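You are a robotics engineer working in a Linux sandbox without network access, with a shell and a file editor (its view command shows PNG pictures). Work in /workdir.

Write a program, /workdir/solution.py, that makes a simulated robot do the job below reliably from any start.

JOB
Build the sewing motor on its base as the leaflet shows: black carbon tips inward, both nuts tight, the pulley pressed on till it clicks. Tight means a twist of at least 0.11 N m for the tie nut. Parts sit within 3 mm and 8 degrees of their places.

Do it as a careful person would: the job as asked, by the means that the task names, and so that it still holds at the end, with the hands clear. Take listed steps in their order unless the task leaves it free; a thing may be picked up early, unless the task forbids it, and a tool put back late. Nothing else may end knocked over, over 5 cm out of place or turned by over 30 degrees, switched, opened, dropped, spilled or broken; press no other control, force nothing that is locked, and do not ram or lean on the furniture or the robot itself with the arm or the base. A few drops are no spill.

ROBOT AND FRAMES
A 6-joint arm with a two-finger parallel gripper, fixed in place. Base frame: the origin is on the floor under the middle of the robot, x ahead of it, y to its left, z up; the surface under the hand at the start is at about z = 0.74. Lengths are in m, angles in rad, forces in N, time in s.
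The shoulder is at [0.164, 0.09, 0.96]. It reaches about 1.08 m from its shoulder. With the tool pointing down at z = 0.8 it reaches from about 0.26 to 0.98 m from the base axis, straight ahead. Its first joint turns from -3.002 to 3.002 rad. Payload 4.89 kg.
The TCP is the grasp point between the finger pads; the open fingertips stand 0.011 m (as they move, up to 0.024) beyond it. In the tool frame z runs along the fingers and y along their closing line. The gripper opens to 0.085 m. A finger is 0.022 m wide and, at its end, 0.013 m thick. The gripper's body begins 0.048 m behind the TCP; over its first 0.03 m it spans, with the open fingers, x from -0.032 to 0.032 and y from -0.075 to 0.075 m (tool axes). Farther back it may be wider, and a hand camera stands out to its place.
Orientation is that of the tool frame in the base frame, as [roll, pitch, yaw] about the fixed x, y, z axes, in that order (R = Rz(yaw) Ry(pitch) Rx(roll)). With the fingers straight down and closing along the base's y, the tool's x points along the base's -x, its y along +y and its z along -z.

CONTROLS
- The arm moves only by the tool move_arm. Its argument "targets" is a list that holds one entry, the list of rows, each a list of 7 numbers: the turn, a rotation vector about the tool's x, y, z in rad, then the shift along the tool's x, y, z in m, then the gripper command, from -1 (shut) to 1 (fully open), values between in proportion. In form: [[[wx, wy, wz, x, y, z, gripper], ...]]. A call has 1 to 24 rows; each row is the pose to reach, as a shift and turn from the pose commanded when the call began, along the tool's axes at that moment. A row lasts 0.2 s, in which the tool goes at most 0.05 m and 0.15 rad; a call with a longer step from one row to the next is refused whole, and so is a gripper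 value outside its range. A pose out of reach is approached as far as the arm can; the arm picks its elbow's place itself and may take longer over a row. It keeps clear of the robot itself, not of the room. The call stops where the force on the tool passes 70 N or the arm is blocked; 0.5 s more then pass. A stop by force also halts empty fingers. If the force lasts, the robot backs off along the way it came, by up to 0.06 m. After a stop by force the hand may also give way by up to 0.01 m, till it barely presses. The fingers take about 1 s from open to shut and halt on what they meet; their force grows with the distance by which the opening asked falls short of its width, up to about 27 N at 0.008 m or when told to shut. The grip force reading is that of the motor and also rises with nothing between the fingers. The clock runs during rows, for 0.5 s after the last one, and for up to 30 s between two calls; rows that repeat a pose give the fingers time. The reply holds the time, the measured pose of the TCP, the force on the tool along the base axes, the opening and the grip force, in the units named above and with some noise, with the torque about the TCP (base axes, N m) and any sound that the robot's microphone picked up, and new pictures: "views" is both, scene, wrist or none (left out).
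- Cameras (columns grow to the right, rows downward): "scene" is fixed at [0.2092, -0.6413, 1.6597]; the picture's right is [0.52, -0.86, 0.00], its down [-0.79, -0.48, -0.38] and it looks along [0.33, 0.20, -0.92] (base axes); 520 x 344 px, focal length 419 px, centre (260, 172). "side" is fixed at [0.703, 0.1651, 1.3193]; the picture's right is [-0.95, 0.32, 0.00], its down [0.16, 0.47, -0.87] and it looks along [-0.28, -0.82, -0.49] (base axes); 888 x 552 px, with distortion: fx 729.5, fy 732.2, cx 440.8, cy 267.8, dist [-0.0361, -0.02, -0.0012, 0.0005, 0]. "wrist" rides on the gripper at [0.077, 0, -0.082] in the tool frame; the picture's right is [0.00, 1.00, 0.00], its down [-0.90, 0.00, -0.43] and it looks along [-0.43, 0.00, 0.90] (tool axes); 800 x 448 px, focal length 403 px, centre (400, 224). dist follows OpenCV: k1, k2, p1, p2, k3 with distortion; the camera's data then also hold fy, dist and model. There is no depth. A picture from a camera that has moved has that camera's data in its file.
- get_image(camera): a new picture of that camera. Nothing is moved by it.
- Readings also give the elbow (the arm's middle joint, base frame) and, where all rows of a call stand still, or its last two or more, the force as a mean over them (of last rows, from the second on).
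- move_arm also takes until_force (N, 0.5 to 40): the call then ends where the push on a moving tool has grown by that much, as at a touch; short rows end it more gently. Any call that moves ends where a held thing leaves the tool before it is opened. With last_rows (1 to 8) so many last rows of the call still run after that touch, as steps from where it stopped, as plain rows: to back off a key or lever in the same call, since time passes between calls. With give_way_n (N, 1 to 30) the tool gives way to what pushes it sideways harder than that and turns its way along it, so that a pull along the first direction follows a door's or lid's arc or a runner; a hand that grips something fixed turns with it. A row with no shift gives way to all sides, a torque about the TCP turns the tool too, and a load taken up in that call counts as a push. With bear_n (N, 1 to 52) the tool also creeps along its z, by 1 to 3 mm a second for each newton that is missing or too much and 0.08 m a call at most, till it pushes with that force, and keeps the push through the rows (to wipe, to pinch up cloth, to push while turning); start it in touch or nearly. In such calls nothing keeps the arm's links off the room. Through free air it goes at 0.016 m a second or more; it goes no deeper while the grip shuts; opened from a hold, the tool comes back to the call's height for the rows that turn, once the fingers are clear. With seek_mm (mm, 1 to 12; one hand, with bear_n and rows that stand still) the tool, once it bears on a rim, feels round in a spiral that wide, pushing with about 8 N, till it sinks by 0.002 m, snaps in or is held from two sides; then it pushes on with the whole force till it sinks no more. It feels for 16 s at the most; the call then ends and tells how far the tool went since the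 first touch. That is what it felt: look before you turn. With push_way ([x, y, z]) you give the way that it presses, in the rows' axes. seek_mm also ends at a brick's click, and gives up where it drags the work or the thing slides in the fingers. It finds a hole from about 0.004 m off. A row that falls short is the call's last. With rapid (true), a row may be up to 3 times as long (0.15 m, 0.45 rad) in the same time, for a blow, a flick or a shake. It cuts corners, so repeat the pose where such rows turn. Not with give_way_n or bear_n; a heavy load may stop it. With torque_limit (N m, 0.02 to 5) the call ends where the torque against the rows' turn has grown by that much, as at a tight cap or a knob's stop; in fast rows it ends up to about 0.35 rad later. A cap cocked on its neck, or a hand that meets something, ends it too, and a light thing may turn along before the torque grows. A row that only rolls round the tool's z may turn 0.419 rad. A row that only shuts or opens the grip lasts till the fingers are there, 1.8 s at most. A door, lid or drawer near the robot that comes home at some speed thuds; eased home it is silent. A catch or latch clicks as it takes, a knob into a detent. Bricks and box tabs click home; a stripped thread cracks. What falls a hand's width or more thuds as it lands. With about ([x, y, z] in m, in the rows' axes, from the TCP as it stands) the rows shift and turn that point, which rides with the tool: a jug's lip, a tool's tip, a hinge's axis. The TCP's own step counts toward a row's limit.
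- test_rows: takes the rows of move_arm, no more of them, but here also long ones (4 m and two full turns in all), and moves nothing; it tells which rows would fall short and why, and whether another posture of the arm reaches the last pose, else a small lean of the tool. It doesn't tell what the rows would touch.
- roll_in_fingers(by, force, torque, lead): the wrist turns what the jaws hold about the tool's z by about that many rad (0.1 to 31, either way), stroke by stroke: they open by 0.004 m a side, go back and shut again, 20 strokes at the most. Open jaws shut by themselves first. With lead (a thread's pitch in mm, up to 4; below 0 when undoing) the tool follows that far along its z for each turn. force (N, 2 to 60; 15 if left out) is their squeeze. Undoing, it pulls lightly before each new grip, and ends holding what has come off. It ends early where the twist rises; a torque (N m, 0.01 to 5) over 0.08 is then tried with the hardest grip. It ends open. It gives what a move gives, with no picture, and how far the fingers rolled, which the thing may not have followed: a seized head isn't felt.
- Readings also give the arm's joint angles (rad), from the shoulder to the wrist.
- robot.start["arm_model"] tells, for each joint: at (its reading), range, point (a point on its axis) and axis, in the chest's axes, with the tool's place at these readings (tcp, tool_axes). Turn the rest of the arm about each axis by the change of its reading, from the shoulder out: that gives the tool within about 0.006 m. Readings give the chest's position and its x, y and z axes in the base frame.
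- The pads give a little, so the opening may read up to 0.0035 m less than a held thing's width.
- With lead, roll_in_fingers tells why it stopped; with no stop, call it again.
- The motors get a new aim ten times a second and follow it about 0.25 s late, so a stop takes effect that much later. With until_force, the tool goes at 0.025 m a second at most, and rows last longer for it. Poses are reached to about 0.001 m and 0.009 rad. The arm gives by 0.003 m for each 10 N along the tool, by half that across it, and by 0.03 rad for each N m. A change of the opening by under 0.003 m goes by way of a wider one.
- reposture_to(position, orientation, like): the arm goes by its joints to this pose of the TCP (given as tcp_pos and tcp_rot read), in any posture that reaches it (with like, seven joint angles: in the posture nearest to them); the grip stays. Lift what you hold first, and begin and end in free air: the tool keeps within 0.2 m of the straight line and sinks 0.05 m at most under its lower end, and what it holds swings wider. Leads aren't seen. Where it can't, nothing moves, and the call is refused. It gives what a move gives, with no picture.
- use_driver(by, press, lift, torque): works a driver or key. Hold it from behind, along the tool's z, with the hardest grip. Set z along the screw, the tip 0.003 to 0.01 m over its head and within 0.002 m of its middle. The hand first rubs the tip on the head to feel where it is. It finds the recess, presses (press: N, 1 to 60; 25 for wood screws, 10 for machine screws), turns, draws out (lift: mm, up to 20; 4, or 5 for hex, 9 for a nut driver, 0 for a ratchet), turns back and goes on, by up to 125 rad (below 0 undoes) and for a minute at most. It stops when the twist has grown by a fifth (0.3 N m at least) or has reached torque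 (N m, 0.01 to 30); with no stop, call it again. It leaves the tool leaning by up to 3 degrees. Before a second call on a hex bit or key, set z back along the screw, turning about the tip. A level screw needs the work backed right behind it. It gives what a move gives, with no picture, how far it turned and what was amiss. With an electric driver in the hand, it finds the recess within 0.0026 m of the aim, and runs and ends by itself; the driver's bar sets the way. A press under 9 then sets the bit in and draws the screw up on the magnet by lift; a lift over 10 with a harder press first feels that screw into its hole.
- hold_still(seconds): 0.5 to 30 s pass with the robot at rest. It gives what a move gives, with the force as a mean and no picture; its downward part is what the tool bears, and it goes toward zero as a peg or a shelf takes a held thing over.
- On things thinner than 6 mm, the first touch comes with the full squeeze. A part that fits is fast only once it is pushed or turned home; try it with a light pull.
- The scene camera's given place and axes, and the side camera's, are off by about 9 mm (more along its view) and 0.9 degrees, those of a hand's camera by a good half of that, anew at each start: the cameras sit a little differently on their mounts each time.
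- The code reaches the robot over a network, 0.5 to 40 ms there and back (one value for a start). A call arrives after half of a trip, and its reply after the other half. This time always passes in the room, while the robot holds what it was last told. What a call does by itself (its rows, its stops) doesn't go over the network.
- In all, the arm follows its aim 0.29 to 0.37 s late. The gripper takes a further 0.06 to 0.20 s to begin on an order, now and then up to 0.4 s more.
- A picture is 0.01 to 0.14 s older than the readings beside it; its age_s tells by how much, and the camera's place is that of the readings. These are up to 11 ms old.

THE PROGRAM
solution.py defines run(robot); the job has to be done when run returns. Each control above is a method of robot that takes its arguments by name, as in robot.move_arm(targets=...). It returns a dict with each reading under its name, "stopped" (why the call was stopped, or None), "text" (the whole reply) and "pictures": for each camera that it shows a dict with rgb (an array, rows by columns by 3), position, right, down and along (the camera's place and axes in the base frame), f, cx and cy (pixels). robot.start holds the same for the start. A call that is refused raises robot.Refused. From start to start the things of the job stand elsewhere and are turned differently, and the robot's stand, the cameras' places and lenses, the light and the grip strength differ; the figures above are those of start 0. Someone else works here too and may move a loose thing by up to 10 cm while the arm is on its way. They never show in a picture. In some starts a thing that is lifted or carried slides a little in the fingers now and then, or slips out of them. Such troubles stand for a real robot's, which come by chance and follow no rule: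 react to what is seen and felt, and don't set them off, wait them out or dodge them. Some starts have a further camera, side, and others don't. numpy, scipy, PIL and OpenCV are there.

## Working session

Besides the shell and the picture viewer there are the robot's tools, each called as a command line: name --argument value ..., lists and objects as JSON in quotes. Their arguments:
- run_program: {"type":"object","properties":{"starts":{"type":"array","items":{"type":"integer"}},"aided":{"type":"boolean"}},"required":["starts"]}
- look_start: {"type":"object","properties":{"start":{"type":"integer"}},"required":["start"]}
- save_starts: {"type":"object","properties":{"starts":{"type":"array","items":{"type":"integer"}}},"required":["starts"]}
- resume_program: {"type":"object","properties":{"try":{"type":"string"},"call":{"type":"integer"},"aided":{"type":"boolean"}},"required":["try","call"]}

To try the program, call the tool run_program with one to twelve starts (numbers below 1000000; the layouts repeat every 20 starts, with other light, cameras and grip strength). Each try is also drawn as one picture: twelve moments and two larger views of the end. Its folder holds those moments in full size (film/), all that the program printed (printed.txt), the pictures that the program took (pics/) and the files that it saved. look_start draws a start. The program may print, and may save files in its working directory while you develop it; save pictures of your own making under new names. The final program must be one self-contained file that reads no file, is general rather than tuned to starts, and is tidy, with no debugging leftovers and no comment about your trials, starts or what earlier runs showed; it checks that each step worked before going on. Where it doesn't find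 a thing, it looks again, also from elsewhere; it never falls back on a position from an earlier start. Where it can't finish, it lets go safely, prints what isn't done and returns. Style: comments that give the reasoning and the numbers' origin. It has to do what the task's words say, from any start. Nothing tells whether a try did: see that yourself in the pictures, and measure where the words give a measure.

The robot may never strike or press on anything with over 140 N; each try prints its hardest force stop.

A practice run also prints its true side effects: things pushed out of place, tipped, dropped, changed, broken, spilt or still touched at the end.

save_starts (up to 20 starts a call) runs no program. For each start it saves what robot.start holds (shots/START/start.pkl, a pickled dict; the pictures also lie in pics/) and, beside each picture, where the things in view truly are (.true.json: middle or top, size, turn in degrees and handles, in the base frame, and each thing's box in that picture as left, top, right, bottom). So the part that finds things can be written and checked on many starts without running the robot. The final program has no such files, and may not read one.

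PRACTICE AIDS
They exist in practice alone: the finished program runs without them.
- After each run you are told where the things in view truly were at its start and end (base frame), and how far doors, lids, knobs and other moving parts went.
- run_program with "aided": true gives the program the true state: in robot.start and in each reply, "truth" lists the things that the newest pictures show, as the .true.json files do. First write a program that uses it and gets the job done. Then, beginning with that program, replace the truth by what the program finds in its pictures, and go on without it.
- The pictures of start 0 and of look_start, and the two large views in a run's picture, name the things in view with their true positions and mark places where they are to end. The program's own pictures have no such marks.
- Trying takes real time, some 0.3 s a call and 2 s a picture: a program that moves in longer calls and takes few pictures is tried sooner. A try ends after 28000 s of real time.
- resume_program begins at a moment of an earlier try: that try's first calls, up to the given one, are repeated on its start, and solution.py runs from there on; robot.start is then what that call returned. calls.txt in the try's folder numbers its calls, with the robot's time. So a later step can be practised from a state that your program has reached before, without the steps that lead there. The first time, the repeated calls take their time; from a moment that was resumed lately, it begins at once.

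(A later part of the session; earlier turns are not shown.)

```bash
cd /workdir; cat dev/src/40_fitting.py dev/src/45_search.py dev/src/50_arm.py
```

```text
# ---------------------------------------------------------------- fitting shapes to pictures

# How far a fit may stray from its guess: shifts in mm, then turns in rad.
STANDING = (8, 8, 0.001, 1e-5, 1e-5, 0.15)
SNUG = (0.5, 0.5, 0.25, 0.02, 0.02, 0.1)
LOOSE = (5, 5, 5, 0.1, 0.1, 0.15)


def seen(view, points, things):
    """Which points the view shows, past the hand and the given (shape, pose) pairs."""
    shown = view.holds(view.project(points)) & ~view.hidden_by_hand(points)
    for shape, pose in things:
        shown[shown] = ~shape.hides(pose, points[shown], view.eye)
    return shown


def edge_matches(shape, pose, view, others, reach):
    """For each visible edge point, the best edge in the picture within reach (pixels) across it.

    Returns the points, their normals in the picture, where the edges lie along those, and how
    clear they are (0 to 1)."""
    points, tangents = shape.outline(pose, view.eye)
    index = np.flatnonzero(seen(view, carry(pose, points), [(shape, pose), *others]))
    at = view.project(carry(pose, points[index]))
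    along = view.project(carry(pose, points[index] + 0.5 * tangents[index])) - at
    length = np.linalg.norm(along, axis=1)
    # An edge that points at the camera is too short in the picture to tell anything.
    keep = length > 0.3 * 0.5 * view.f[0] / np.linalg.norm(pose[:3, 3] - view.eye)
    index, at, along = index[keep], at[keep], along[keep] / length[keep, None]
    normal = along[:, ::-1] * (1, -1)
    if not len(index):
        return points[index], normal, np.zeros(0), np.zeros(0), index
    steps = np.arange(-np.ceil(reach) - 1, np.ceil(reach) + 1.01, 0.5)
    across = at[:, None] + normal[:, None] * steps[:, None]
    profile = np.mean([sample(view.tone, across + k * along[:, None]) for k in (-1, 0, 1)], axis=0)
    slope = np.linalg.norm(profile[:, 2:] - profile[:, :-2], axis=2)
    left, mid, right = slope[:, :-2], slope[:, 1:-1], slope[:, 2:]
    clear = np.where((mid >= left) & (mid > right), mid ** 2 / (mid ** 2 + 0.04 ** 2), 0)
    offset = steps[2:-2] + 0.25 * (left - right) / np.minimum(left + right - 2 * mid, -1e-6)
    best = np.arange(len(index)), np.argmax(clear * np.sqrt(mid) * np.exp(-(steps[2:-2] / reach) ** 2), axis=1)
    found = np.sum(at * normal, axis=1) + np.clip(offset[best], -reach - 1, reach + 1)
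    return points[index], normal, found, clear[best], index


def fit(shape, guess, views, stray=STANDING, others=(), axes=np.eye(4), reaches=(7, 4, 2, 1.2, 1.2)):
    """Moves the shape till its edges lie on those of the pictures.

    stray is counted along and about the axes of that frame, through the frame's origin if one is
    given. Returns the pose and its support: the share of its visible edges that the pictures show."""
    pivot = axes if axes[:3, 3].any() else frame(guess[:3, 3])
    local = inverse(pivot) @ guess
    stray = np.array(stray, float)

    def posed(x):
        return pivot @ frame(x[:3] * stray[:3], x[3:] * stray[3:]) @ local

    # From close by, the half mm that the shapes and the camera's place are off makes more pixels.
    zoom = max(1, 240 / np.mean([np.linalg.norm(view.eye - shape.middle(guess)) for view in views]))
    x, support = np.zeros(6), 0.0
    for reach in np.maximum(reaches, 1.2 * zoom):
        matches = [edge_matches(shape, posed(x), view, others, reach) for view in views]
        clear = np.concatenate([match[3] for match in matches])
        if len(clear) < 10:
            return guess, 0.0

        def misses(x):
            pose = posed(x)
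            return np.concatenate([np.sum(view.project(carry(pose, points)) * normal, axis=1) - found
                                   for view, (points, normal, found, *_) in zip(views, matches)])

        miss = misses(x)
        slopes = np.column_stack([(misses(x + 0.01 * unit) - miss) / 0.01 for unit in np.eye(6)])
        step = np.zeros(6)
        for scale in reach * np.array([1, 0.7, 0.5, 0.35, 0.35]):
            weights = clear / (1 + ((miss + slopes @ step) / scale) ** 2) ** 2
            step = -np.linalg.solve(slopes.T * weights @ slopes + np.eye(6), slopes.T * weights @ miss + x)
        x = x + step
        support = np.mean(clear * np.exp(-(misses(x) / (0.9 * zoom)) ** 2))
    return posed(x), support


# ---------------------------------------------------------------- finding things

def ramp(value, start, end):
    return np.clip((value - start) / (end - start), 0, 1)


def colour_layers(rgb):
    """For each paint, how well every pixel matches it. The bounds span what the parts measure
    in hue (degrees), saturation and value under dim and bright light."""
    hue, sat, val = cv2.split(cv2.cvtColor(np.minimum(rgb / 255, 1).astype(np.float32), cv2.COLOR_RGB2HSV))
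    hue = (hue + 60) % 360 - 60
    vivid = ramp(sat, 0.38, 0.55) * ramp(val, 0.1, 0.18)
    glare = ramp(val, 0.95, 1) * ramp(sat, 0.15, 0.3)
    return {"brass": np.maximum(vivid, glare) * ramp(hue, 27, 33) * ramp(hue, 72, 62),
            "copper": vivid * ramp(hue, 10, 16) * ramp(hue, 32, 27),
            "wood": ramp(sat, 0.33, 0.42) * ramp(hue, 20, 25) * ramp(hue, 42, 36) * ramp(val, 0.2, 0.35),
            "red": vivid * ramp(hue, -10, 2) * ramp(hue, 28, 21),
            "blue": ramp(sat, 0.15, 0.35) * ramp(hue, 175, 190) * ramp(hue, 240, 225),
            "black": ramp(val, 0.42, 0.22) * ramp(sat, 0.6, 0.4),
            "grey": ramp(sat, 0.35, 0.2) * ramp(val, 0.15, 0.27) * ramp(val, 0.68, 0.52),
            "pale": ramp(sat, 0.33, 0.23) * ramp(val, 0.4, 0.7),
            "steel": ramp(sat, 0.34, 0.24) * ramp(val, 0.12, 0.24),
            "coloured": ramp(sat, 0.25, 0.45)}


def edge_layers(tone):
    """How clear an edge passes within a pixel of each pixel, for eight directions across it."""
    dx, dy = (cv2.Sobel(tone, cv2.CV_32F, *order, scale=1 / 8) for order in ((1, 0), (0, 1)))
    layers = []
    for angle in np.arange(8) * np.pi / 8:
        cos, sin = np.float32(np.cos(angle)), np.float32(np.sin(angle))
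        across = np.sum((dx * cos + dy * sin) ** 2, axis=2)
        along = np.sum((dy * cos - dx * sin) ** 2, axis=2)
        layers.append(cv2.dilate(across / (across + 3 * along + 0.045 ** 2), np.ones((3, 3))))
    return layers


def stand_out(tone):
    """How much of each pixel's neighbourhood differs from the floor round it. The steel parts
    have nearly the colour of the felt and the bench, and only their shading gives them away."""
    floor = cv2.medianBlur((255 * tone).astype(np.uint8), 61) / np.float32(255)
    return cv2.GaussianBlur(ramp(np.linalg.norm(tone - floor, axis=2), 0.04, 0.12), (0, 0), 6)


def layers_of(view):
    if view.layers is None:
        view.layers = {**colour_layers(view.rgb * view.balance), **dict(enumerate(edge_layers(view.tone))),
                       "odd": stand_out(view.tone)}
    return view.layers


def cues(shape, pose, view, others=(), most=1000):
    """The visible paints and edges of a posed shape: two lists of (points, layer that should show them)."""
    layers = layers_of(view)
    spots = [carry(pose, points[::-(-len(points) * 5 // most)]) for _, (points, *_) in shape.paints]
    points, tangents = (column[::-(-len(column) // most)] for column in shape.outline(pose, view.eye))
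    along = view.project(carry(pose, points + tangents)) - view.project(carry(pose, points))
    direction = np.round(np.arctan2(along[:, 0], -along[:, 1]) * 8 / np.pi) % 8
    points = carry(pose, points)
    *spots_shown, shown = np.split(seen(view, np.vstack([*spots, points]), [(shape, pose), *others]),
                                   np.cumsum([len(spot) for spot in spots]))
    paints = [(spot[keep], layers[colour]) for spot, keep, (colour, _) in zip(spots, spots_shown, shape.paints)]
    edges = [(points[shown & (direction == k)], layers[k]) for k in range(8)]
    return [[cue for cue in kind if len(cue[0])] for kind in (paints, edges)]


def showing(cue_list, view, shifts):
    """For each cue, how well the view shows each of its points at each shift."""
    ends = np.cumsum([len(points) for points, _ in cue_list])
    if not len(ends):
        return []
    axes, eye = view.pose[:3, :3].astype(np.float32), view.eye.astype(np.float32)
    points = (np.vstack([points for points, _ in cue_list]).astype(np.float32) - eye) @ axes
    x, y, z = (along[:, None] + at for along, at in zip((shifts.astype(np.float32) @ axes).T, points.T))
    z = np.maximum(z, 1)
    x, y = x / z * float(view.f[0]) + float(view.centre[0]), y / z * float(view.f[1]) + float(view.centre[1])
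    return [cv2.remap(layer, x[:, end - len(part):end].copy(), y[:, end - len(part):end].copy(), cv2.INTER_LINEAR)
            for (part, layer), end in zip(cue_list, ends)]


def likeness(shape, pose, views, shifts, others=(), most=1000, keep=None):
    """How well the pictures show the shape's paints, and its edges, at each of these shifts from the pose.
    With keep, the edges are only tried at so many shifts, where the paints fit and something stands out."""
    paints, edges = zip(*(cues(shape, pose, view, others, most) for view in views))
    score = np.zeros((2, len(shifts)))
    if not any(paints) or not any(edges):
        return score
    score[0] = np.mean([shown.mean(axis=1) for view, cue_list in zip(views, paints)
                        for shown in showing(cue_list, view, shifts)], axis=0)
    best = slice(None)
    if keep:
        odd = sum(showing([(shape.middle(pose)[None], layers_of(view)["odd"])], view, shifts)[0][:, 0] for view in views)
        best = np.argsort(-score[0] * (odd + 0.1))[:keep]
    score[1, best] = np.hstack([shown for view, cue_list in zip(views, edges)
                                for shown in showing(cue_list, view, shifts[best])]).mean(axis=1)
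    return score


def disc_of_shifts(reach, step):
    x, y = np.meshgrid(*2 * [np.arange(-(reach // step), reach // step + 1) * step])
    return np.column_stack([x.ravel(), y.ravel(), 0 * x.ravel()])[np.hypot(x, y).ravel() <= reach]


def turned(shape, pose, step):
    """The pose turned about the upright through the shape's middle, in steps till it looks the same again."""
    period = (shape.period or step) if abs(pose[2, 2]) > 0.995 else 2 * np.pi
    middle = frame(shape.middle(pose))
    return [middle @ upright((0, 0, 0), yaw) @ inverse(middle) @ pose
            for yaw in np.linspace(0, period, round(period / step), endpoint=False)]


def rated(shape, guess, views, stray, others=()):
    """Fits a close guess. Returns its merit from 0 to 1, for which both the edges and the paints
    have to be there, and its pose."""
    pose, support = fit(shape, guess, views, stray, others, reaches=(3, 2, 1.2, 1.2))
    return support * np.sqrt(likeness(shape, pose, views, np.zeros((1, 3)), others)[0][0]), pose


def relief(spots, things):
    """The height of the highest thing at each spot, on a 3 mm grid; 0 where there is none."""
    points = np.vstack([carry(pose, shape.body) for shape, pose in things])
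    corner = np.minimum(points.min(axis=0), spots.min(axis=0))[:2]
    cells, asked = (tuple(((p[:, :2] - corner) // 3).astype(int).T) for p in (points, spots))
    tops = np.zeros(np.hstack([cells, asked]).max(axis=1) + 1)
    np.maximum.at(tops, cells, points[:, 2])
    return cv2.morphologyEx(tops, cv2.MORPH_CLOSE, np.ones((3, 3)))[asked]


def best_of(found):
    return max(found, key=lambda pair: pair[0], default=(0, None))


def search(shape, rest, reach, views, others=(), count=3, rise=None):
    """The best few places of a shape within reach of the rest pose, at its lean. rise gives how
    much higher it would be with its middle at given spots. Returns (merit, pose) pairs."""
    grid = max(2.0, reach / 95)  # OpenCV samples at most 32767 rows at once
    shifts = disc_of_shifts(reach, grid)
    if rise:
        shifts[:, 2] = rise(shape.middle(rest) + shifts)
    step = min(0.5, 14 / np.hypot(shape.radius, shape.height / 2 * np.sin(lean_of(rest))))
    poses = turned(shape, rest, step)
    score = np.max([np.prod(likeness(shape, pose, views, shifts, most=60, keep=30000 // len(poses)), axis=0)
                    for pose in poses], axis=0)
    for other, pose in others:
        if other is shape:
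            score[np.linalg.norm(shape.middle(rest)[:2] + shifts[:, :2] - other.middle(pose)[:2], axis=1) < 1.5 * shape.radius] = 0
    found, nearby = [], disc_of_shifts(1.5 * grid, grid / 2)
    for _ in range(count):
        best = np.argmax(score)
        if score[best] <= 0.03:
            break
        score[np.linalg.norm((shifts - shifts[best])[:, :2], axis=1) < 12] = 0
        poses = turned(shape, shifted(rest, shifts[best]), step / 4)
        scores = np.array([np.prod(likeness(shape, pose, views, nearby, most=150), axis=0) for pose in poses])
        turn, shift = np.unravel_index(np.argmax(scores), scores.shape)
        found.append(rated(shape, shifted(poses[turn], nearby[shift]), views, STANDING, others))
    return found


def settle(shape, pose, views, others=()):
    """Tilts and shifts a roughly placed shape, which may lean on anything, to where the pictures
    show it. Returns its merit and pose."""
    ways = np.array(list(itertools.product((0, -1, 1), repeat=3)))
    grid = np.mgrid[-3:4, -3:4, -4:5].reshape(3, -1).T
    for tilt, step in ((0.25, 2.0), (0.12, 1.2), (0.06, 0.6)):
        middle = frame(shape.middle(pose))
        poses = [middle @ frame(turn=tilt * way) @ inverse(middle) @ pose for way in ways]
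        scores = np.array([np.prod(likeness(shape, tilted, views, step * grid, others, most=150), axis=0) for tilted in poses])
        way, shift = np.unravel_index(np.argmax(scores), scores.shape)
        pose = shifted(poses[way], step * grid[shift])
    return rated(shape, pose, views, LOOSE, others)


# ---------------------------------------------------------------- the arm

OPEN, SHUT = 85.0, 0.0
PAD_TINT = np.array([1.07, 1, 0.85])  # the pads' red, green and blue in the room's light, without a cast


class Mishap(Exception):
    """Something did not go as planned: look again and start the step afresh."""


class Stuck(Exception):
    """The job cannot go on."""


def hand_blocks(opening):
    """The hand as blocks that reach back along the tool: least and most x, most |y|, most z."""
    tip, half = tip_reach(opening), opening / 2
    return np.array([(-11, 11, half + 15, tip),        # fingers
                     (-20, 20, half + 33, tip - 33),   # their links
                     (-32, 32, 40, -48),               # the gripper's body
                     (-42, 42, 42, -76),               # the wrist
                     (-62, 102, 18, -76)])             # the camera and the box opposite it


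def clearance(hand, opening, points):
    """How near the hand comes to the points."""
    x, y, z = carry(inverse(hand), points).T
    return min(np.max([x0 - x, x - x1, np.abs(y) - half, z - end], axis=0).min()
               for x0, x1, half, end in hand_blocks(opening))


def aimed(target, far, heading, swing):
    """The hand's pose that has the target in the middle of the picture, that far from the camera."""
    hand = hand_down((0, 0, 0), heading, swing)
    camera = hand @ CAMERA_IN_HAND
    return shifted(hand, np.asarray(target) - far * camera[:3, 2] - camera[:3, 3])


class Arm:
    """The robot in mm, in the frame in which its hand camera sees the world."""

    def __init__(self, robot):
        self.robot = robot
        self.mount = np.eye(4)
        self.biases = [np.zeros(6)]  # the hand's pose by each picture, against its pose by the readings
        self.pad_colours = np.zeros(3)
        self.clicked = False
        self.read(robot.start)
        self.aim, self.grip = self.pose, OPEN  # what the hand was last told

    def read(self, reply):
        self.reply = reply
        self.reading = frame(1000 * np.array(reply["tcp_pos"]), Rotation.from_euler("xyz", reply["tcp_rot"]).as_rotvec())
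        self.opening = 1000 * reply["grip_width"]
        self.clicked |= any(word in reply["text"].partition("heard")[2] for word in ("snap", "click"))
        # The heading at which the last joint would be in the middle of its range.
        self.middle = wrapped(heading_of(self.reading) + reply["joint angles"][-1])

    @property
    def pose(self):
        bias = np.mean(self.biases, axis=0)
        return frame(self.reading[:3, 3] + bias[:3], bias[3:]) @ frame(turn=turn_of(self.reading))

    def strain(self, heading):
        """A cost that grows steeply towards the end of the last joint's range."""
        return abs(wrapped(heading - self.middle)) ** 4 / 8

    def look(self):
        view = View(self.robot.get_image(camera="wrist")["pictures"]["wrist"], self.opening, self.mount)
        self.biases.append(np.r_[view.hand[:3, 3] - self.reading[:3, 3], turn_of(view.hand @ inverse(self.reading))])
        if self.opening > OPEN - 5:
            self.pad_colours += view.pad_colour()
        view.balance = PAD_TINT * self.pad_colours[1] / self.pad_colours
        return view

    def follow(self, poses, **options):
        """Runs through the poses, one a row. Returns whether nothing stopped it."""
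        for first in range(0, len(poses), 24):
            part = poses[first:first + 24]
            steps = [inverse(self.aim) @ pose for pose in part]
            # The robot rounds rows to 1 mrad and 0.1 mm; doing so here keeps track of what it was told.
            rows = [[*turn_of(step).round(3).tolist(), *(step[:3, 3] / 1000).round(4).tolist(), 2 * self.grip / OPEN - 1]
                    for step in steps]
            self.read(self.robot.move_arm(targets=[rows], views="none", **options))
            if self.reply["stopped"]:
                # The commanded pose stays on the path, as far along it as the tool got.
                path = [between(a, b, share) for a, b in zip([self.aim, *part], part) for share in np.linspace(0, 1, 21)]
                self.aim = min(path, key=lambda pose: distance(pose, self.pose))
                if distance(self.aim, self.pose) > 3:
                    self.aim = self.pose
                return False
            self.aim = self.aim @ frame(1000 * np.array(rows[-1][3:6]), rows[-1][:3])
            if "bear_n" not in options and distance(self.aim, self.pose) > 10:
                self.aim = self.pose
                raise Mishap("the arm fell short of its aim")
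        return True

    def path(self, start, end, step):
        """Poses from start to end. The heading goes round the way that the wrist can turn."""
        headings = [self.middle + wrapped(heading_of(pose) - self.middle) for pose in (start, end)]
        tips = [upright((0, 0, 0), -heading) @ frame(turn=turn_of(pose)) for heading, pose in zip(headings, (start, end))]
        turn = abs(headings[1] - headings[0]) + np.linalg.norm(turn_of(inverse(tips[0]) @ tips[1]))
        count = int(max(np.linalg.norm(end[:3, 3] - start[:3, 3]) / step, turn / 0.14)) + 1
        return [upright(start[:3, 3] + share * (end[:3, 3] - start[:3, 3]),
                        headings[0] + share * (headings[1] - headings[0])) @ between(*tips, share)
                for share in np.arange(1, count + 1) / count]

    def go(self, *targets, step=45.0):
        """Moves through free air. It rests a row at each target, as the arm's lag would cut the corner."""
        poses = [self.aim]
        for target in targets:
            if distance(poses[-1], target) > 0.1:
                poses += [*self.path(poses[-1], target, step), target]
        if not self.follow([*poses[1:], poses[-1]]):
            raise Mishap(self.reply["stopped"])
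        # The arm lands within about 0.5 mm of its aim, now here, now there: a share of each
        # miss takes out what is lasting in it.
        self.aim = between(self.aim, self.pose, 0.3)

    def feel(self, target, force=3.0, step=2.0):
        """Moves slowly towards the target and stops at a touch. Returns whether it touched."""
        return not self.follow(self.path(self.aim, target, step), until_force=force)

    def feel_down(self, by, force=3.0, step=2.0):
        return self.feel(shifted(self.aim, (0, 0, -by)), force, step)

    def set_grip(self, opening):
        self.grip = float(np.clip(opening, SHUT, OPEN))
        self.follow([self.aim] * 2)

    def way_down(self):
        return (-self.aim[2, :3]).round(3).tolist()

    def seek(self, force, reach):
        """Bears straight down and feels round for the hole."""
        self.follow([self.aim] * 4, bear_n=force, seek_mm=reach, push_way=self.way_down())
        self.aim = self.pose

    def nudge(self, foot, sway):
        """Bears with 4 N and takes a small step away from the side on which the held thing rests
        on a rim, and with any push from the side (the arm gives 0.15 mm a newton)."""
        force = np.array(self.reply["wrist_force"])
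        moment = self.reply["moment"] - np.cross((foot - self.pose[:3, 3]) / 1000, force)
        away = np.array([moment[1], -moment[0], 0])
        target = shifted(self.aim, sway + 0.6 * away / (np.linalg.norm(away) + 0.01) + 0.1 * force * (1, 1, 0))
        self.follow([target] * 5, bear_n=4, push_way=self.way_down())
        self.aim[2, 3] = self.pose[2, 3] - 1

    def screw(self, by, torque, lead):
        """Turns what the fingers hold, and leaves them open. Returns how far, and whether the twist rose."""
        self.read(self.robot.roll_in_fingers(by=by, force=15, torque=torque, lead=lead))
        self.aim, self.grip = self.pose, self.opening
        why = self.reply["stopped"] or ""
        if "nothing" in why:
            raise Mishap(why)
        # Weak fingers slip a little short of the twist asked for, and the reply tells at what.
        slipped = re.search(r"about ([\d.]+) N m", why)
        return abs(self.reply["fingers rolled"]), float(slipped[1]) > 0.8 * torque if slipped else "twist" in why
```

```bash
cd /workdir; cat dev/src/60_bench.py dev/src/65_grips.py
```

```text
# ---------------------------------------------------------------- what stands where

TRAVEL = 140.0  # things are carried this high above the bench: the finished motor is 132 mm tall
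LEAFLET_FOOT = 180.0  # the leaflet stands about this far behind the tray's middle and leans back by 35 degrees
FOUND = 0.38    # a thing that is there has a merit of 0.45 or more; clutter reaches 0.3
FAINT = 0.27    # a steel part on its side, in a blurred picture, has little more than this
THERE = 0.33    # likewise for the support of a fit: 0.45 or more, and 0.25 at most on bare felt

# The ways a fallen part can come to rest: its lean and its roll about its own axis, in degrees.
RESTS = {BRUSH: [(90, 0), (90, 90), (90, 180), (90, 270), (180, 0)], RING: [(90, 0), (180, 0)], ARMATURE: [(90, 0)],
         FAN: [(140, 0), (180, 0)], SHELL: [(90, 0)], COVER: [(155, 90), (180, 0)],
         NUT: [(90, 0), (180, 0)], PULLEY: [(90, 0), (180, 0)]}


class Thing:
    def __init__(self, shape, pose):
        self.shape, self.pose = shape, pose
        self.sure = True  # false once it may have moved unseen
        self.gripped = []  # the hand's pose at each attempt to take it
        self.least = THERE  # the support that shows it to be still there

    def __iter__(self):
        return iter((self.shape, self.pose))

    @property
    def middle(self):
        return self.shape.middle(self.pose)


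def turned_to_coils(pose, views, others):
    """The field ring's pose with its x axis through the coils; its edges are round and can't tell.
    Each coil spans 140 degrees of the grey top."""
    angles = np.radians(np.arange(360.0))
    rings = carry(pose, np.array([np.column_stack([radius * np.cos(angles), radius * np.sin(angles), 0 * angles + 28.3])
                                  for radius in (17.5, 19, 20.5)]))
    copper = sum((sample(layers_of(view)["coloured"], view.project(rings)).mean(axis=0) - 0.5) * seen(view, rings[1], others)
                 for view in views)
    turns = np.radians(np.arange(-90.0, 90))
    coils = ramp(np.abs(wrapped(angles - turns[:, None], np.pi)), *np.radians([84, 56]))
    return pose @ upright((0, 0, 0), turns[np.argmax(coils @ copper)])


class Bench:
    """Keeps track of the tray, the base and the parts by the hand camera."""

    def __init__(self, arm):
        self.arm = arm
        self.level = BENCH_Z
        self.tray = self.base = self.holder = None
        self.loose = []  # parts that are not yet mounted
        self.built = []  # (shape, pose on the base)

    def things(self, but=None):
        """Everything as (shape, pose) pairs."""
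        things = (self.tray, self.holder, self.base, *self.loose)
        return [*(tuple(thing) for thing in things if thing and thing.sure and thing is not but),
                *((shape, self.base.pose @ seat) for shape, seat in self.built)]

    def obstacles(self, but=None):
        """Points all through everything, and on the leaflet."""
        x, z = np.mgrid[-450:100:10, 0:270:10].reshape(2, -1)
        leaflet = carry(self.tray.pose, np.column_stack([x, LEAFLET_FOOT + 0.7 * z, z]))
        return np.vstack([leaflet, *(carry(pose, shape.body) for shape, pose in self.things(but))])

    def floor(self, points):
        """The height of the felt or the bench under the points."""
        return self.level + FELT * np.all(np.abs(carry(inverse(self.tray.pose), points)[..., :2]) < (137, 122), axis=-1)

    def lifted(self, hand, hang=25.0):
        """The hand's pose raised till what hangs that far below the TCP is clear of everything."""
        return shifted(hand, (0, 0, max(0, self.level + TRAVEL + hang - hand[2, 3])))

    def travel(self, target, hang=25.0):
        """Up, across and down to the target. A hand that is swung far turns upright on the way:
        swung, its wrist would sweep wide and out of reach."""
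        ends = [self.lifted(pose, hang) for pose in (self.arm.aim, target)]
        across = [pose if lean_of(pose) > 2.8 else hand_down(pose[:3, 3], heading_of(pose)) for pose in ends]
        self.arm.go(ends[0], *across[:2 * (distance(*ends) > 15)], ends[1], target)

    def view(self, target, far, turn=0.0, swing=0.0):
        """A picture of the target, with the hand turned that far from looking away from the robot."""
        self.arm.grip = OPEN
        with suppress(Mishap):  # a picture from short of the aim serves as well
            self.travel(aimed(target, far, np.arctan2(target[1], target[0]) + turn, swing))
        return self.arm.look()

    def views_round(self, target, close=False):
        """Pictures of the target from three sides; with close, from as near as the other things allow."""
        points = self.obstacles()
        turns = (-1.5, 0, 1.5) if wrapped(heading_of(self.arm.aim) - self.arm.middle) < 0 else (1.5, 0, -1.5)
        views = []
        for turn in turns:
            heading = np.arctan2(target[1], target[0]) + turn
            near = [far for far in (180, 210, 240) if close and clearance(aimed(target, far, heading, 0), OPEN, points) > 20]
            views.append(self.view(target, min(near, default=280), turn))
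        return views

    def measure(self, thing, views, others=None):
        """Fits the thing where it was last seen. Returns whether it is still there."""
        others = self.things(but=thing) if others is None else others
        pose, support = fit(thing.shape, thing.pose, views, STANDING, others)
        if thing.shape is RING and lean_of(pose) < 0.5:
            pose = turned_to_coils(pose, views, others)
        if support > thing.least:
            thing.pose = pose
        return support > thing.least

    def check(self, views):
        """Marks the loose parts that should show in the pictures and don't. Returns whether all is as known."""
        for part in self.loose:
            others = self.things(but=part)
            showing_it = [view for view in views if seen(view, carry(part.pose, part.shape.points), others).mean() > 0.8]
            if part.sure and showing_it:
                now = copy(part)
                part.sure = self.measure(now, showing_it, others) and gap(now.pose, part.pose) < 6
        return all(part.sure for part in self.loose)

    def overview(self, shape, middle, least=FOUND):
        """Looks for the tray or the base from high up, first over the middle, then from either side."""
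        outward = np.append(middle[:2], 0) / np.linalg.norm(middle[:2])
        for aside, turn in ((0, 0), (0, 1.3), (-200, 0), (200, 0), (0, -1.3)):
            target = middle + aside * np.cross((0, 0, 1), outward)
            view = self.view(target, 500, turn, -0.2)
            merit, pose = best_of(search(shape, upright((*target[:2], self.level)), 300, [view], count=2))
            if merit > least:
                return pose
        raise Stuck(f"the {shape.name} is not to be seen")

    def survey(self, scene):
        """Finds the tray, calibrates the hand camera over its felt, and finds the parts and the base."""
        # The scene camera is aimed at the work.
        eye, along = 1000 * np.array(scene["position"]), np.array(scene["along"])
        work = eye + along * (self.level - eye[2]) / along[2]
        # Before the calibration, the long edges of the tray only match in part.
        middle = self.overview(TRAY, work, least=0.25)[:3, 3]
        base = self.overview(BASE, work)
        views = [self.view(middle, far, turn, swing) for far, turn, swing in
                 ((280, 1.3, -0.3), (300, 1.3, 0.3), (340, 0, -0.2), (270, 0, 0.2), (300, -1.3, 0.3), (280, -1.3, -0.3))]
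        self.arm.mount, self.level, miss = calibrate(views)
        if miss > 1:
            raise Stuck("the hand camera could not be calibrated")
        for view in views:
            view.pose = view.given @ self.arm.mount
        _, tray = best_of(search(TRAY, upright((*middle[:2], self.level)), 30, views[2:4], count=1))
        # The tray's y axis is made to point away from the robot, towards the leaflet.
        self.tray = Thing(TRAY, tray @ upright((0, 0, 0), np.pi * (tray[:2, 1] @ middle[:2] < 0)))
        for shape in (COVER, SHELL, RING, ARMATURE, FAN, PULLEY, NUT, NUT, BRUSH, BRUSH):
            part = Thing(shape, shifted(self.tray.pose, (0, 0, FELT)))
            merit, pose = best_of(search(shape, part.pose, 180, views[1:4], self.things()))
            part.sure = merit > FOUND
            if part.sure:
                part.pose = pose
                self.measure(part, views)
            self.loose.append(part)
        self.base = Thing(BASE, upright((*base[:2, 3], self.level), yaw_of(base)))
        self.base.sure = False
        self.inspect_base()
        self.find_missing()
        self.holder = Thing(HOLDER, next(part.pose for part in self.loose if part.shape is ARMATURE))

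    def possible(self, shape, pose, others):
        """Whether a part can be there: not inside another thing, not sunk into the floor, and not
        among the parts printed on the leaflet."""
        body = carry(pose, shape.body)
        inside = sum(other.contains(carry(inverse(place), body)).mean() for other, place in others)
        return (inside < 0.15 and np.max(self.floor(body) - body[:, 2]) < 3
                and carry(inverse(self.tray.pose), shape.middle(pose))[1] < LEAFLET_FOOT + 15)

    def spot(self, part, guess, reach, views):
        """Searches the pictures round the guessed pose for the part, however it lies. Returns its merit and pose."""
        shape, others, middle = part.shape, self.things(but=part), part.shape.middle(guess)

        def top(spots):
            return np.maximum(self.floor(spots), relief(spots, others))

        def likeliest(found):
            return best_of(pair for pair in found if self.possible(shape, pair[1], others))

        found = []
        for lean, roll in [(0, 0), *RESTS[shape]]:
            rest = frame(turn=(0, np.radians(lean), 0)) @ upright((0, 0, 0), np.radians(roll))
            rest = shape.set_on(0, shifted(rest, middle - shape.middle(rest)))
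            # The armature is long enough to come to lie across other things, or it drops back into its holder.
            rises = [lambda spots, by=by: self.floor(spots) + by for by in (0, 9, 18)[:1 + 2 * bool(lean)]]
            for rise in rises if shape is ARMATURE else [top]:
                found += search(shape, rest, reach, views, others, 2 if reach > 20 else 1, rise)
        found.sort(key=lambda pair: -pair[0])
        merit, pose = likeliest(found)
        if merit > 0.5 and (lean_of(pose) < 0.01 or reach > 20):
            return merit, pose
        # It may lean on something, or sit askew in the motor. Resting squarely is likelier,
        # and a free fit always gains a little.
        leaning = [settle(shape, start, views, others) for start in (guess, *(pose for _, pose in found[:3]))]
        # End for end or back to front, most parts look much alike.
        _, pose = best_of(leaning)
        half = frame((0, 0, shape.height / 2))
        leaning += [settle(shape, pose @ half @ frame(turn=turn) @ inverse(half), views, others) for turn in np.pi * np.eye(3)]
        return likeliest([*found, *((merit - 0.05, pose) for merit, pose in leaning)])

    def places_to_search(self, part):
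        """Where the part was last, and then the whole tray and the bench round it and the motor."""
        yield part.pose
        spots = carry(self.tray.pose, np.array([(x, y, FELT) for x in (0, -150, 150) for y in (-70, 70)]))
        for spot in sorted([*spots, self.base.pose[:3, 3]], key=lambda spot: np.linalg.norm(spot - part.middle)):
            yield upright(spot)

    def find(self, part):
        """Looks for a part that was dropped or moved, first widely, then from close by. If it shows
        clearly nowhere, the likeliest sight counts: the fingers will tell whether it is the part."""
        shape, sights = part.shape, []
        for place in self.places_to_search(part):
            views = self.views_round(np.minimum(shape.middle(place), (np.inf, np.inf, self.level + 30)))
            self.check(views)
            merit, pose = self.spot(part, place, 150, views)
            if merit > FAINT - 0.05 and all(gap(pose, known) > 5 for _, known in sights):
                views = self.views_round(shape.middle(pose), close=True)
                sights.append(self.spot(part, pose, 16, views))
                if sights[-1][0] > FOUND:
                    break
                sights = [sight for sight in sights if sight[0] > FAINT]
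        merit, pose = best_of(sights)
        if not merit:
            raise Stuck(f"the {shape.name} is not to be found")
        part.pose, part.sure, part.least = pose, True, min(THERE, 0.55 * merit)
        if shape is RING and lean_of(pose) < 0.5:
            part.pose = turned_to_coils(pose, self.views_round(part.middle), self.things(but=part))

    def find_missing(self):
        if not self.base.sure:
            self.inspect_base()
        for part in 2 * self.loose:  # looking for one may show that another has gone
            if not part.sure:
                self.find(part)

    def motor_views(self):
        """Two pictures of the motor from close above, a quarter turn apart."""
        self.arm.grip = OPEN
        yaw = yaw_of(self.base.pose)
        headings = sorted((yaw + k * QUARTER for k in range(4)), key=lambda h: abs(wrapped(h - self.arm.middle)))[:3]
        views = []
        for heading in sorted(headings, key=lambda h: abs(wrapped(h - heading_of(self.arm.aim))))[:2]:
            self.travel(self.lifted(hand_down(self.base.pose[:3, 3], heading)))
            views.append(self.arm.look())
        return views

    def inspect_base(self):
        """Measures the base, wherever it has got to. Returns the pictures."""
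        base = self.base

        def moved_to(pose):
            # The base looks the same after half a turn, but what is mounted on it stays on its side.
            base.pose = pose @ upright((0, 0, 0), np.pi * (pose[:3, 0] @ base.pose[:3, 0] < 0))

        for _ in range(3):
            views = self.motor_views()
            if not base.sure:
                for _, pose in search(BASE, base.pose, 16, views, count=1):
                    moved_to(pose)
            base.sure = self.measure(base, views)
            if base.sure:
                return views
            moved_to(self.overview(BASE, base.pose[:3, 3]))
        raise Stuck("the motor base cannot be made out")


# ---------------------------------------------------------------- planning grips

# How each standing part is held, across its y axis: its width there, and how high above its
# foot the fingertips are. They stay clear of whatever the part goes into.
GRIPS = {BRUSH: (12.3, 15), RING: (44, 4), ARMATURE: (6, 85), FAN: (13.8, 6.5),
         SHELL: (56, 45), COVER: (18, 11), NUT: (18.4, 8.5), PULLEY: (22, 8.5)}

# A part that has fallen over is held that far from its foot: at its widest, or the armature by its shaft.
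WAISTS = {BRUSH: [18], RING: [14], ARMATURE: [40, 85], FAN: [1.5], SHELL: [34], COVER: [7], NUT: [12.5], PULLEY: [11.5]}

# Swung farther than this, the hand would put its camera, or the box opposite, on the bench.
LEAST_SWING, MOST_SWING = np.radians([-55, 42])


class Grip:
    """A way to hold a part: the hand's pose in the part's frame, and the part's width in it."""

    def __init__(self, hand, width, play=16.0):
        self.hand, self.width = hand, width
        self.opening = min(width + play, OPEN)


def standing_grip(shape, turn):
    width, height = GRIPS[shape]
    middle = shape.points[:, 1].min() + np.ptp(shape.points[:, 1]) / 2
    return Grip(hand_down((0, middle, height + tip_reach(width)), turn), width)


def lowest(hand, opening):
    """The height of the hand's lowest corner, its closing line being level."""
    x0, x1, _, end = hand_blocks(opening).T
    return hand[2, 3] + np.min(np.minimum(x0 * hand[2, 0], x1 * hand[2, 0]) + end * hand[2, 2])


class Planner:
    """Chooses grips and places for one part, clear of all the other things."""

    def __init__(self, bench, part):
        self.bench, self.part, self.shape = bench, part, part.shape
        self.points = bench.obstacles(but=part)

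    def strain(self, hand):
        return self.bench.arm.strain(heading_of(hand))

    def room(self, hand, opening):
        """How near the hand comes to anything. The wrist, 242 mm behind the TCP, stays off the
        leaflet behind the tray and off the walls at its sides, and within the 860 mm that the arm
        reaches from its first joint at any swing."""
        tcp, wrist = carry(hand, np.array([(0, 0, 0), (0, 0, -242)]))
        if np.hypot(wrist[0] - 60, wrist[1]) > (890 if lean_of(hand) > 3 else 860):
            return -np.inf
        tcp, wrist = carry(inverse(self.bench.tray.pose), np.array([tcp, wrist]))
        if wrist[1] > max(tcp[1] + 10, 110) or abs(wrist[0]) > max(abs(tcp[0]) + 10, 330):
            return -np.inf
        return clearance(hand, opening, self.points)

    def upright_grip(self):
        """The best grip for mounting the part; None if it doesn't stand or is hemmed in."""
        pose = self.part.pose
        if lean_of(pose) > 0.07:
            return None
        turns = np.arange(0, 2 * np.pi - 0.01, np.pi if self.shape.period else np.pi / 6)
        grips = [standing_grip(self.shape, turn) for turn in turns]
        grips += [Grip(grip.hand, grip.width, play=6) for grip in grips]
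        rooms = [self.room(pose @ grip.hand, grip.opening) for grip in grips]
        best = np.argmax([min(room, 8) + min(grip.opening - grip.width, 10) - self.strain(pose @ grip.hand) - 100 * (room < 1)
                          for grip, room in zip(grips, rooms)])
        if rooms[best] < 1:
            return None
        if self.shape.period is None:
            # A round part counts as turned the way it is gripped, so that it goes in with the
            # fingers clear of the tie rods.
            turn = upright((0, 0, 0), heading_of(grips[best].hand))
            self.part.pose, grips[best].hand = pose @ turn, inverse(turn) @ grips[best].hand
        return grips[best]

    def swung_grips(self, lean):
        """Grips from which a swing of the hand leaves the part with that lean (None: as it is).
        Yields (worth, grip, swing at the end)."""
        shape, pose = self.shape, self.part.pose
        axis, body = pose[:3, 2], carry(pose, shape.body)
        if abs(axis[2]) < 0.99:
            headings = np.arctan2(axis[1], axis[0]) + np.arange(0, 4, 1 if lean is None else 2) * QUARTER
        else:
            headings = yaw_of(pose) + np.arange(0, 2 * np.pi - 0.01, QUARTER if shape.period else np.pi / 6)
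        for heading, height in itertools.product(headings, WAISTS[shape]):
            ahead, across = upright((0, 0, 0), heading)[:3, :2].T
            waist = carry(pose, np.array([0, 0, height]))
            spread = body[np.abs((body - waist) @ ahead) < 16] @ across
            width = np.ptp(spread)
            waist += across * (spread.min() + width / 2 - waist @ across)
            signed = np.arctan2(axis @ ahead, axis[2])
            for by in {0} if lean is None else {wrapped(signed - lean), wrapped(signed + lean)}:
                least, most = LEAST_SWING - min(by, 0), MOST_SWING - max(by, 0)
                if least > most or width > OPEN - 10:
                    continue
                swings = np.linspace(least, most, 2 + int((most - least) / 0.25))
                # The waist may lie anywhere on the pad, the deeper the better. Just to be lifted
                # away from the tray's rim, a part may be held above it.
                for swing, aside, deep, play in itertools.product(
                        np.append(swings, np.clip(-by / 2, least, most)), (-9, -7, -4, 0, 4, 7, 9),
                        (2, 4, 7, 10) if by else (-2, 2, 4, 7), (10, 5)):
                    hand = hand_down(waist, heading, swing) @ frame((aside, 0, deep - tip_reach(width)))
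                    grip = Grip(inverse(pose) @ hand, width, play)
                    end = hand_down((0, 0, 0), 0, swing + by)
                    end = shape.set_on(0, end @ inverse(grip.hand)) @ grip.hand
                    # To stand, the part has to reach the felt before a finger does; on its side it may drop a little.
                    if lowest(hand, width) > self.bench.floor(waist) + 0.8 and lowest(end, width) > (-7 if lean else 0.8):
                        hold = min(deep, 7) + min(11 - abs(aside), 7) + play / 2 - abs(height - WAISTS[shape][0]) / 5
                        hold -= 15 * (body[:, 2].max() - lowest(hand, width) < 3.5)  # the tips ride over so low an edge
                        yield hold - 4 * max(abs(swing), abs(swing + by)) - self.strain(hand), grip, swing + by

    def place(self, grip, swing):
        """The part's pose where the hand, at that swing, has most room to set it down on the tray."""
        bench, shape = self.bench, self.shape
        held = shape.set_on(bench.level + FELT, hand_down((0, 0, 0), 0, swing) @ inverse(grip.hand))
        stands = lean_of(held) < 0.2
        held = shifted(held, -(held[:3, 3] if stands else shape.middle(held)) * (1, 1, 0))
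        near = cKDTree(self.points[:, :2])
        spots = carry(bench.tray.pose, np.mgrid[-112:113:16, -96:97:16, 0:1].reshape(3, -1).T)
        spots = spots[near.query(spots[:, :2])[0] > 15]
        in_holder = stands and shape is ARMATURE
        best, most = None, -np.inf
        for spot, turn in itertools.product([bench.holder.pose[:3, 3]] if in_holder else spots, np.arange(12) * np.pi / 6):
            pose = upright((*spot[:2], 0), yaw_of(bench.tray.pose) + turn) @ held
            hand = pose @ grip.hand
            free = 25 if in_holder else near.query(carry(pose, shape.body[::9])[:, :2])[0].min()
            worth = min(free, 25) - self.strain(hand)
            if free < 4 or worth + 40 < most:
                continue
            room = self.room(hand, grip.opening)
            if room > 2:
                worth += min(room, 20)
                if not stands:  # it will be picked up again from its top end
                    hand = hand_down(shape.middle(pose), np.arctan2(pose[1, 2], pose[0, 2]), -0.87) @ frame((0, 0, -28))
                    worth += 5 * np.clip(self.room(hand, grip.opening), -20, 4) - self.strain(hand)
                if worth > most:
                    best, most = pose, worth
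        return best

    def move(self):
        """A grip and a new pose that bring the part nearer to standing free: upright if one swing
        can do it, else on its side, else just moved to where there is room."""
        lean = lean_of(self.part.pose)
        # A disc doesn't stay on its edge: righted as far as the hand can, it falls on its foot.
        halfway = QUARTER if self.shape.height > self.shape.radius else abs(lean - 0.99 * (MOST_SWING - LEAST_SWING))
        for goal in (0, halfway, None) if lean > 0.8 else (0, None):
            tried = set()
            for _, grip, swing in sorted(self.swung_grips(goal), key=lambda plan: -plan[0]):
                hand = self.part.pose @ grip.hand
                # Where the part lies just as it did before an attempt, that grip has failed.
                fresh = all(distance(hand, before) > 8 for before in self.part.gripped)
                if round(2 * swing) not in tried and fresh and self.room(hand, grip.opening) > 1:
                    tried.add(round(2 * swing))
                    pose = self.place(grip, swing)
                    if pose is not None:
                        return grip, pose
        raise Stuck(f"the {self.shape.name} lies where the fingers cannot get at it")
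```

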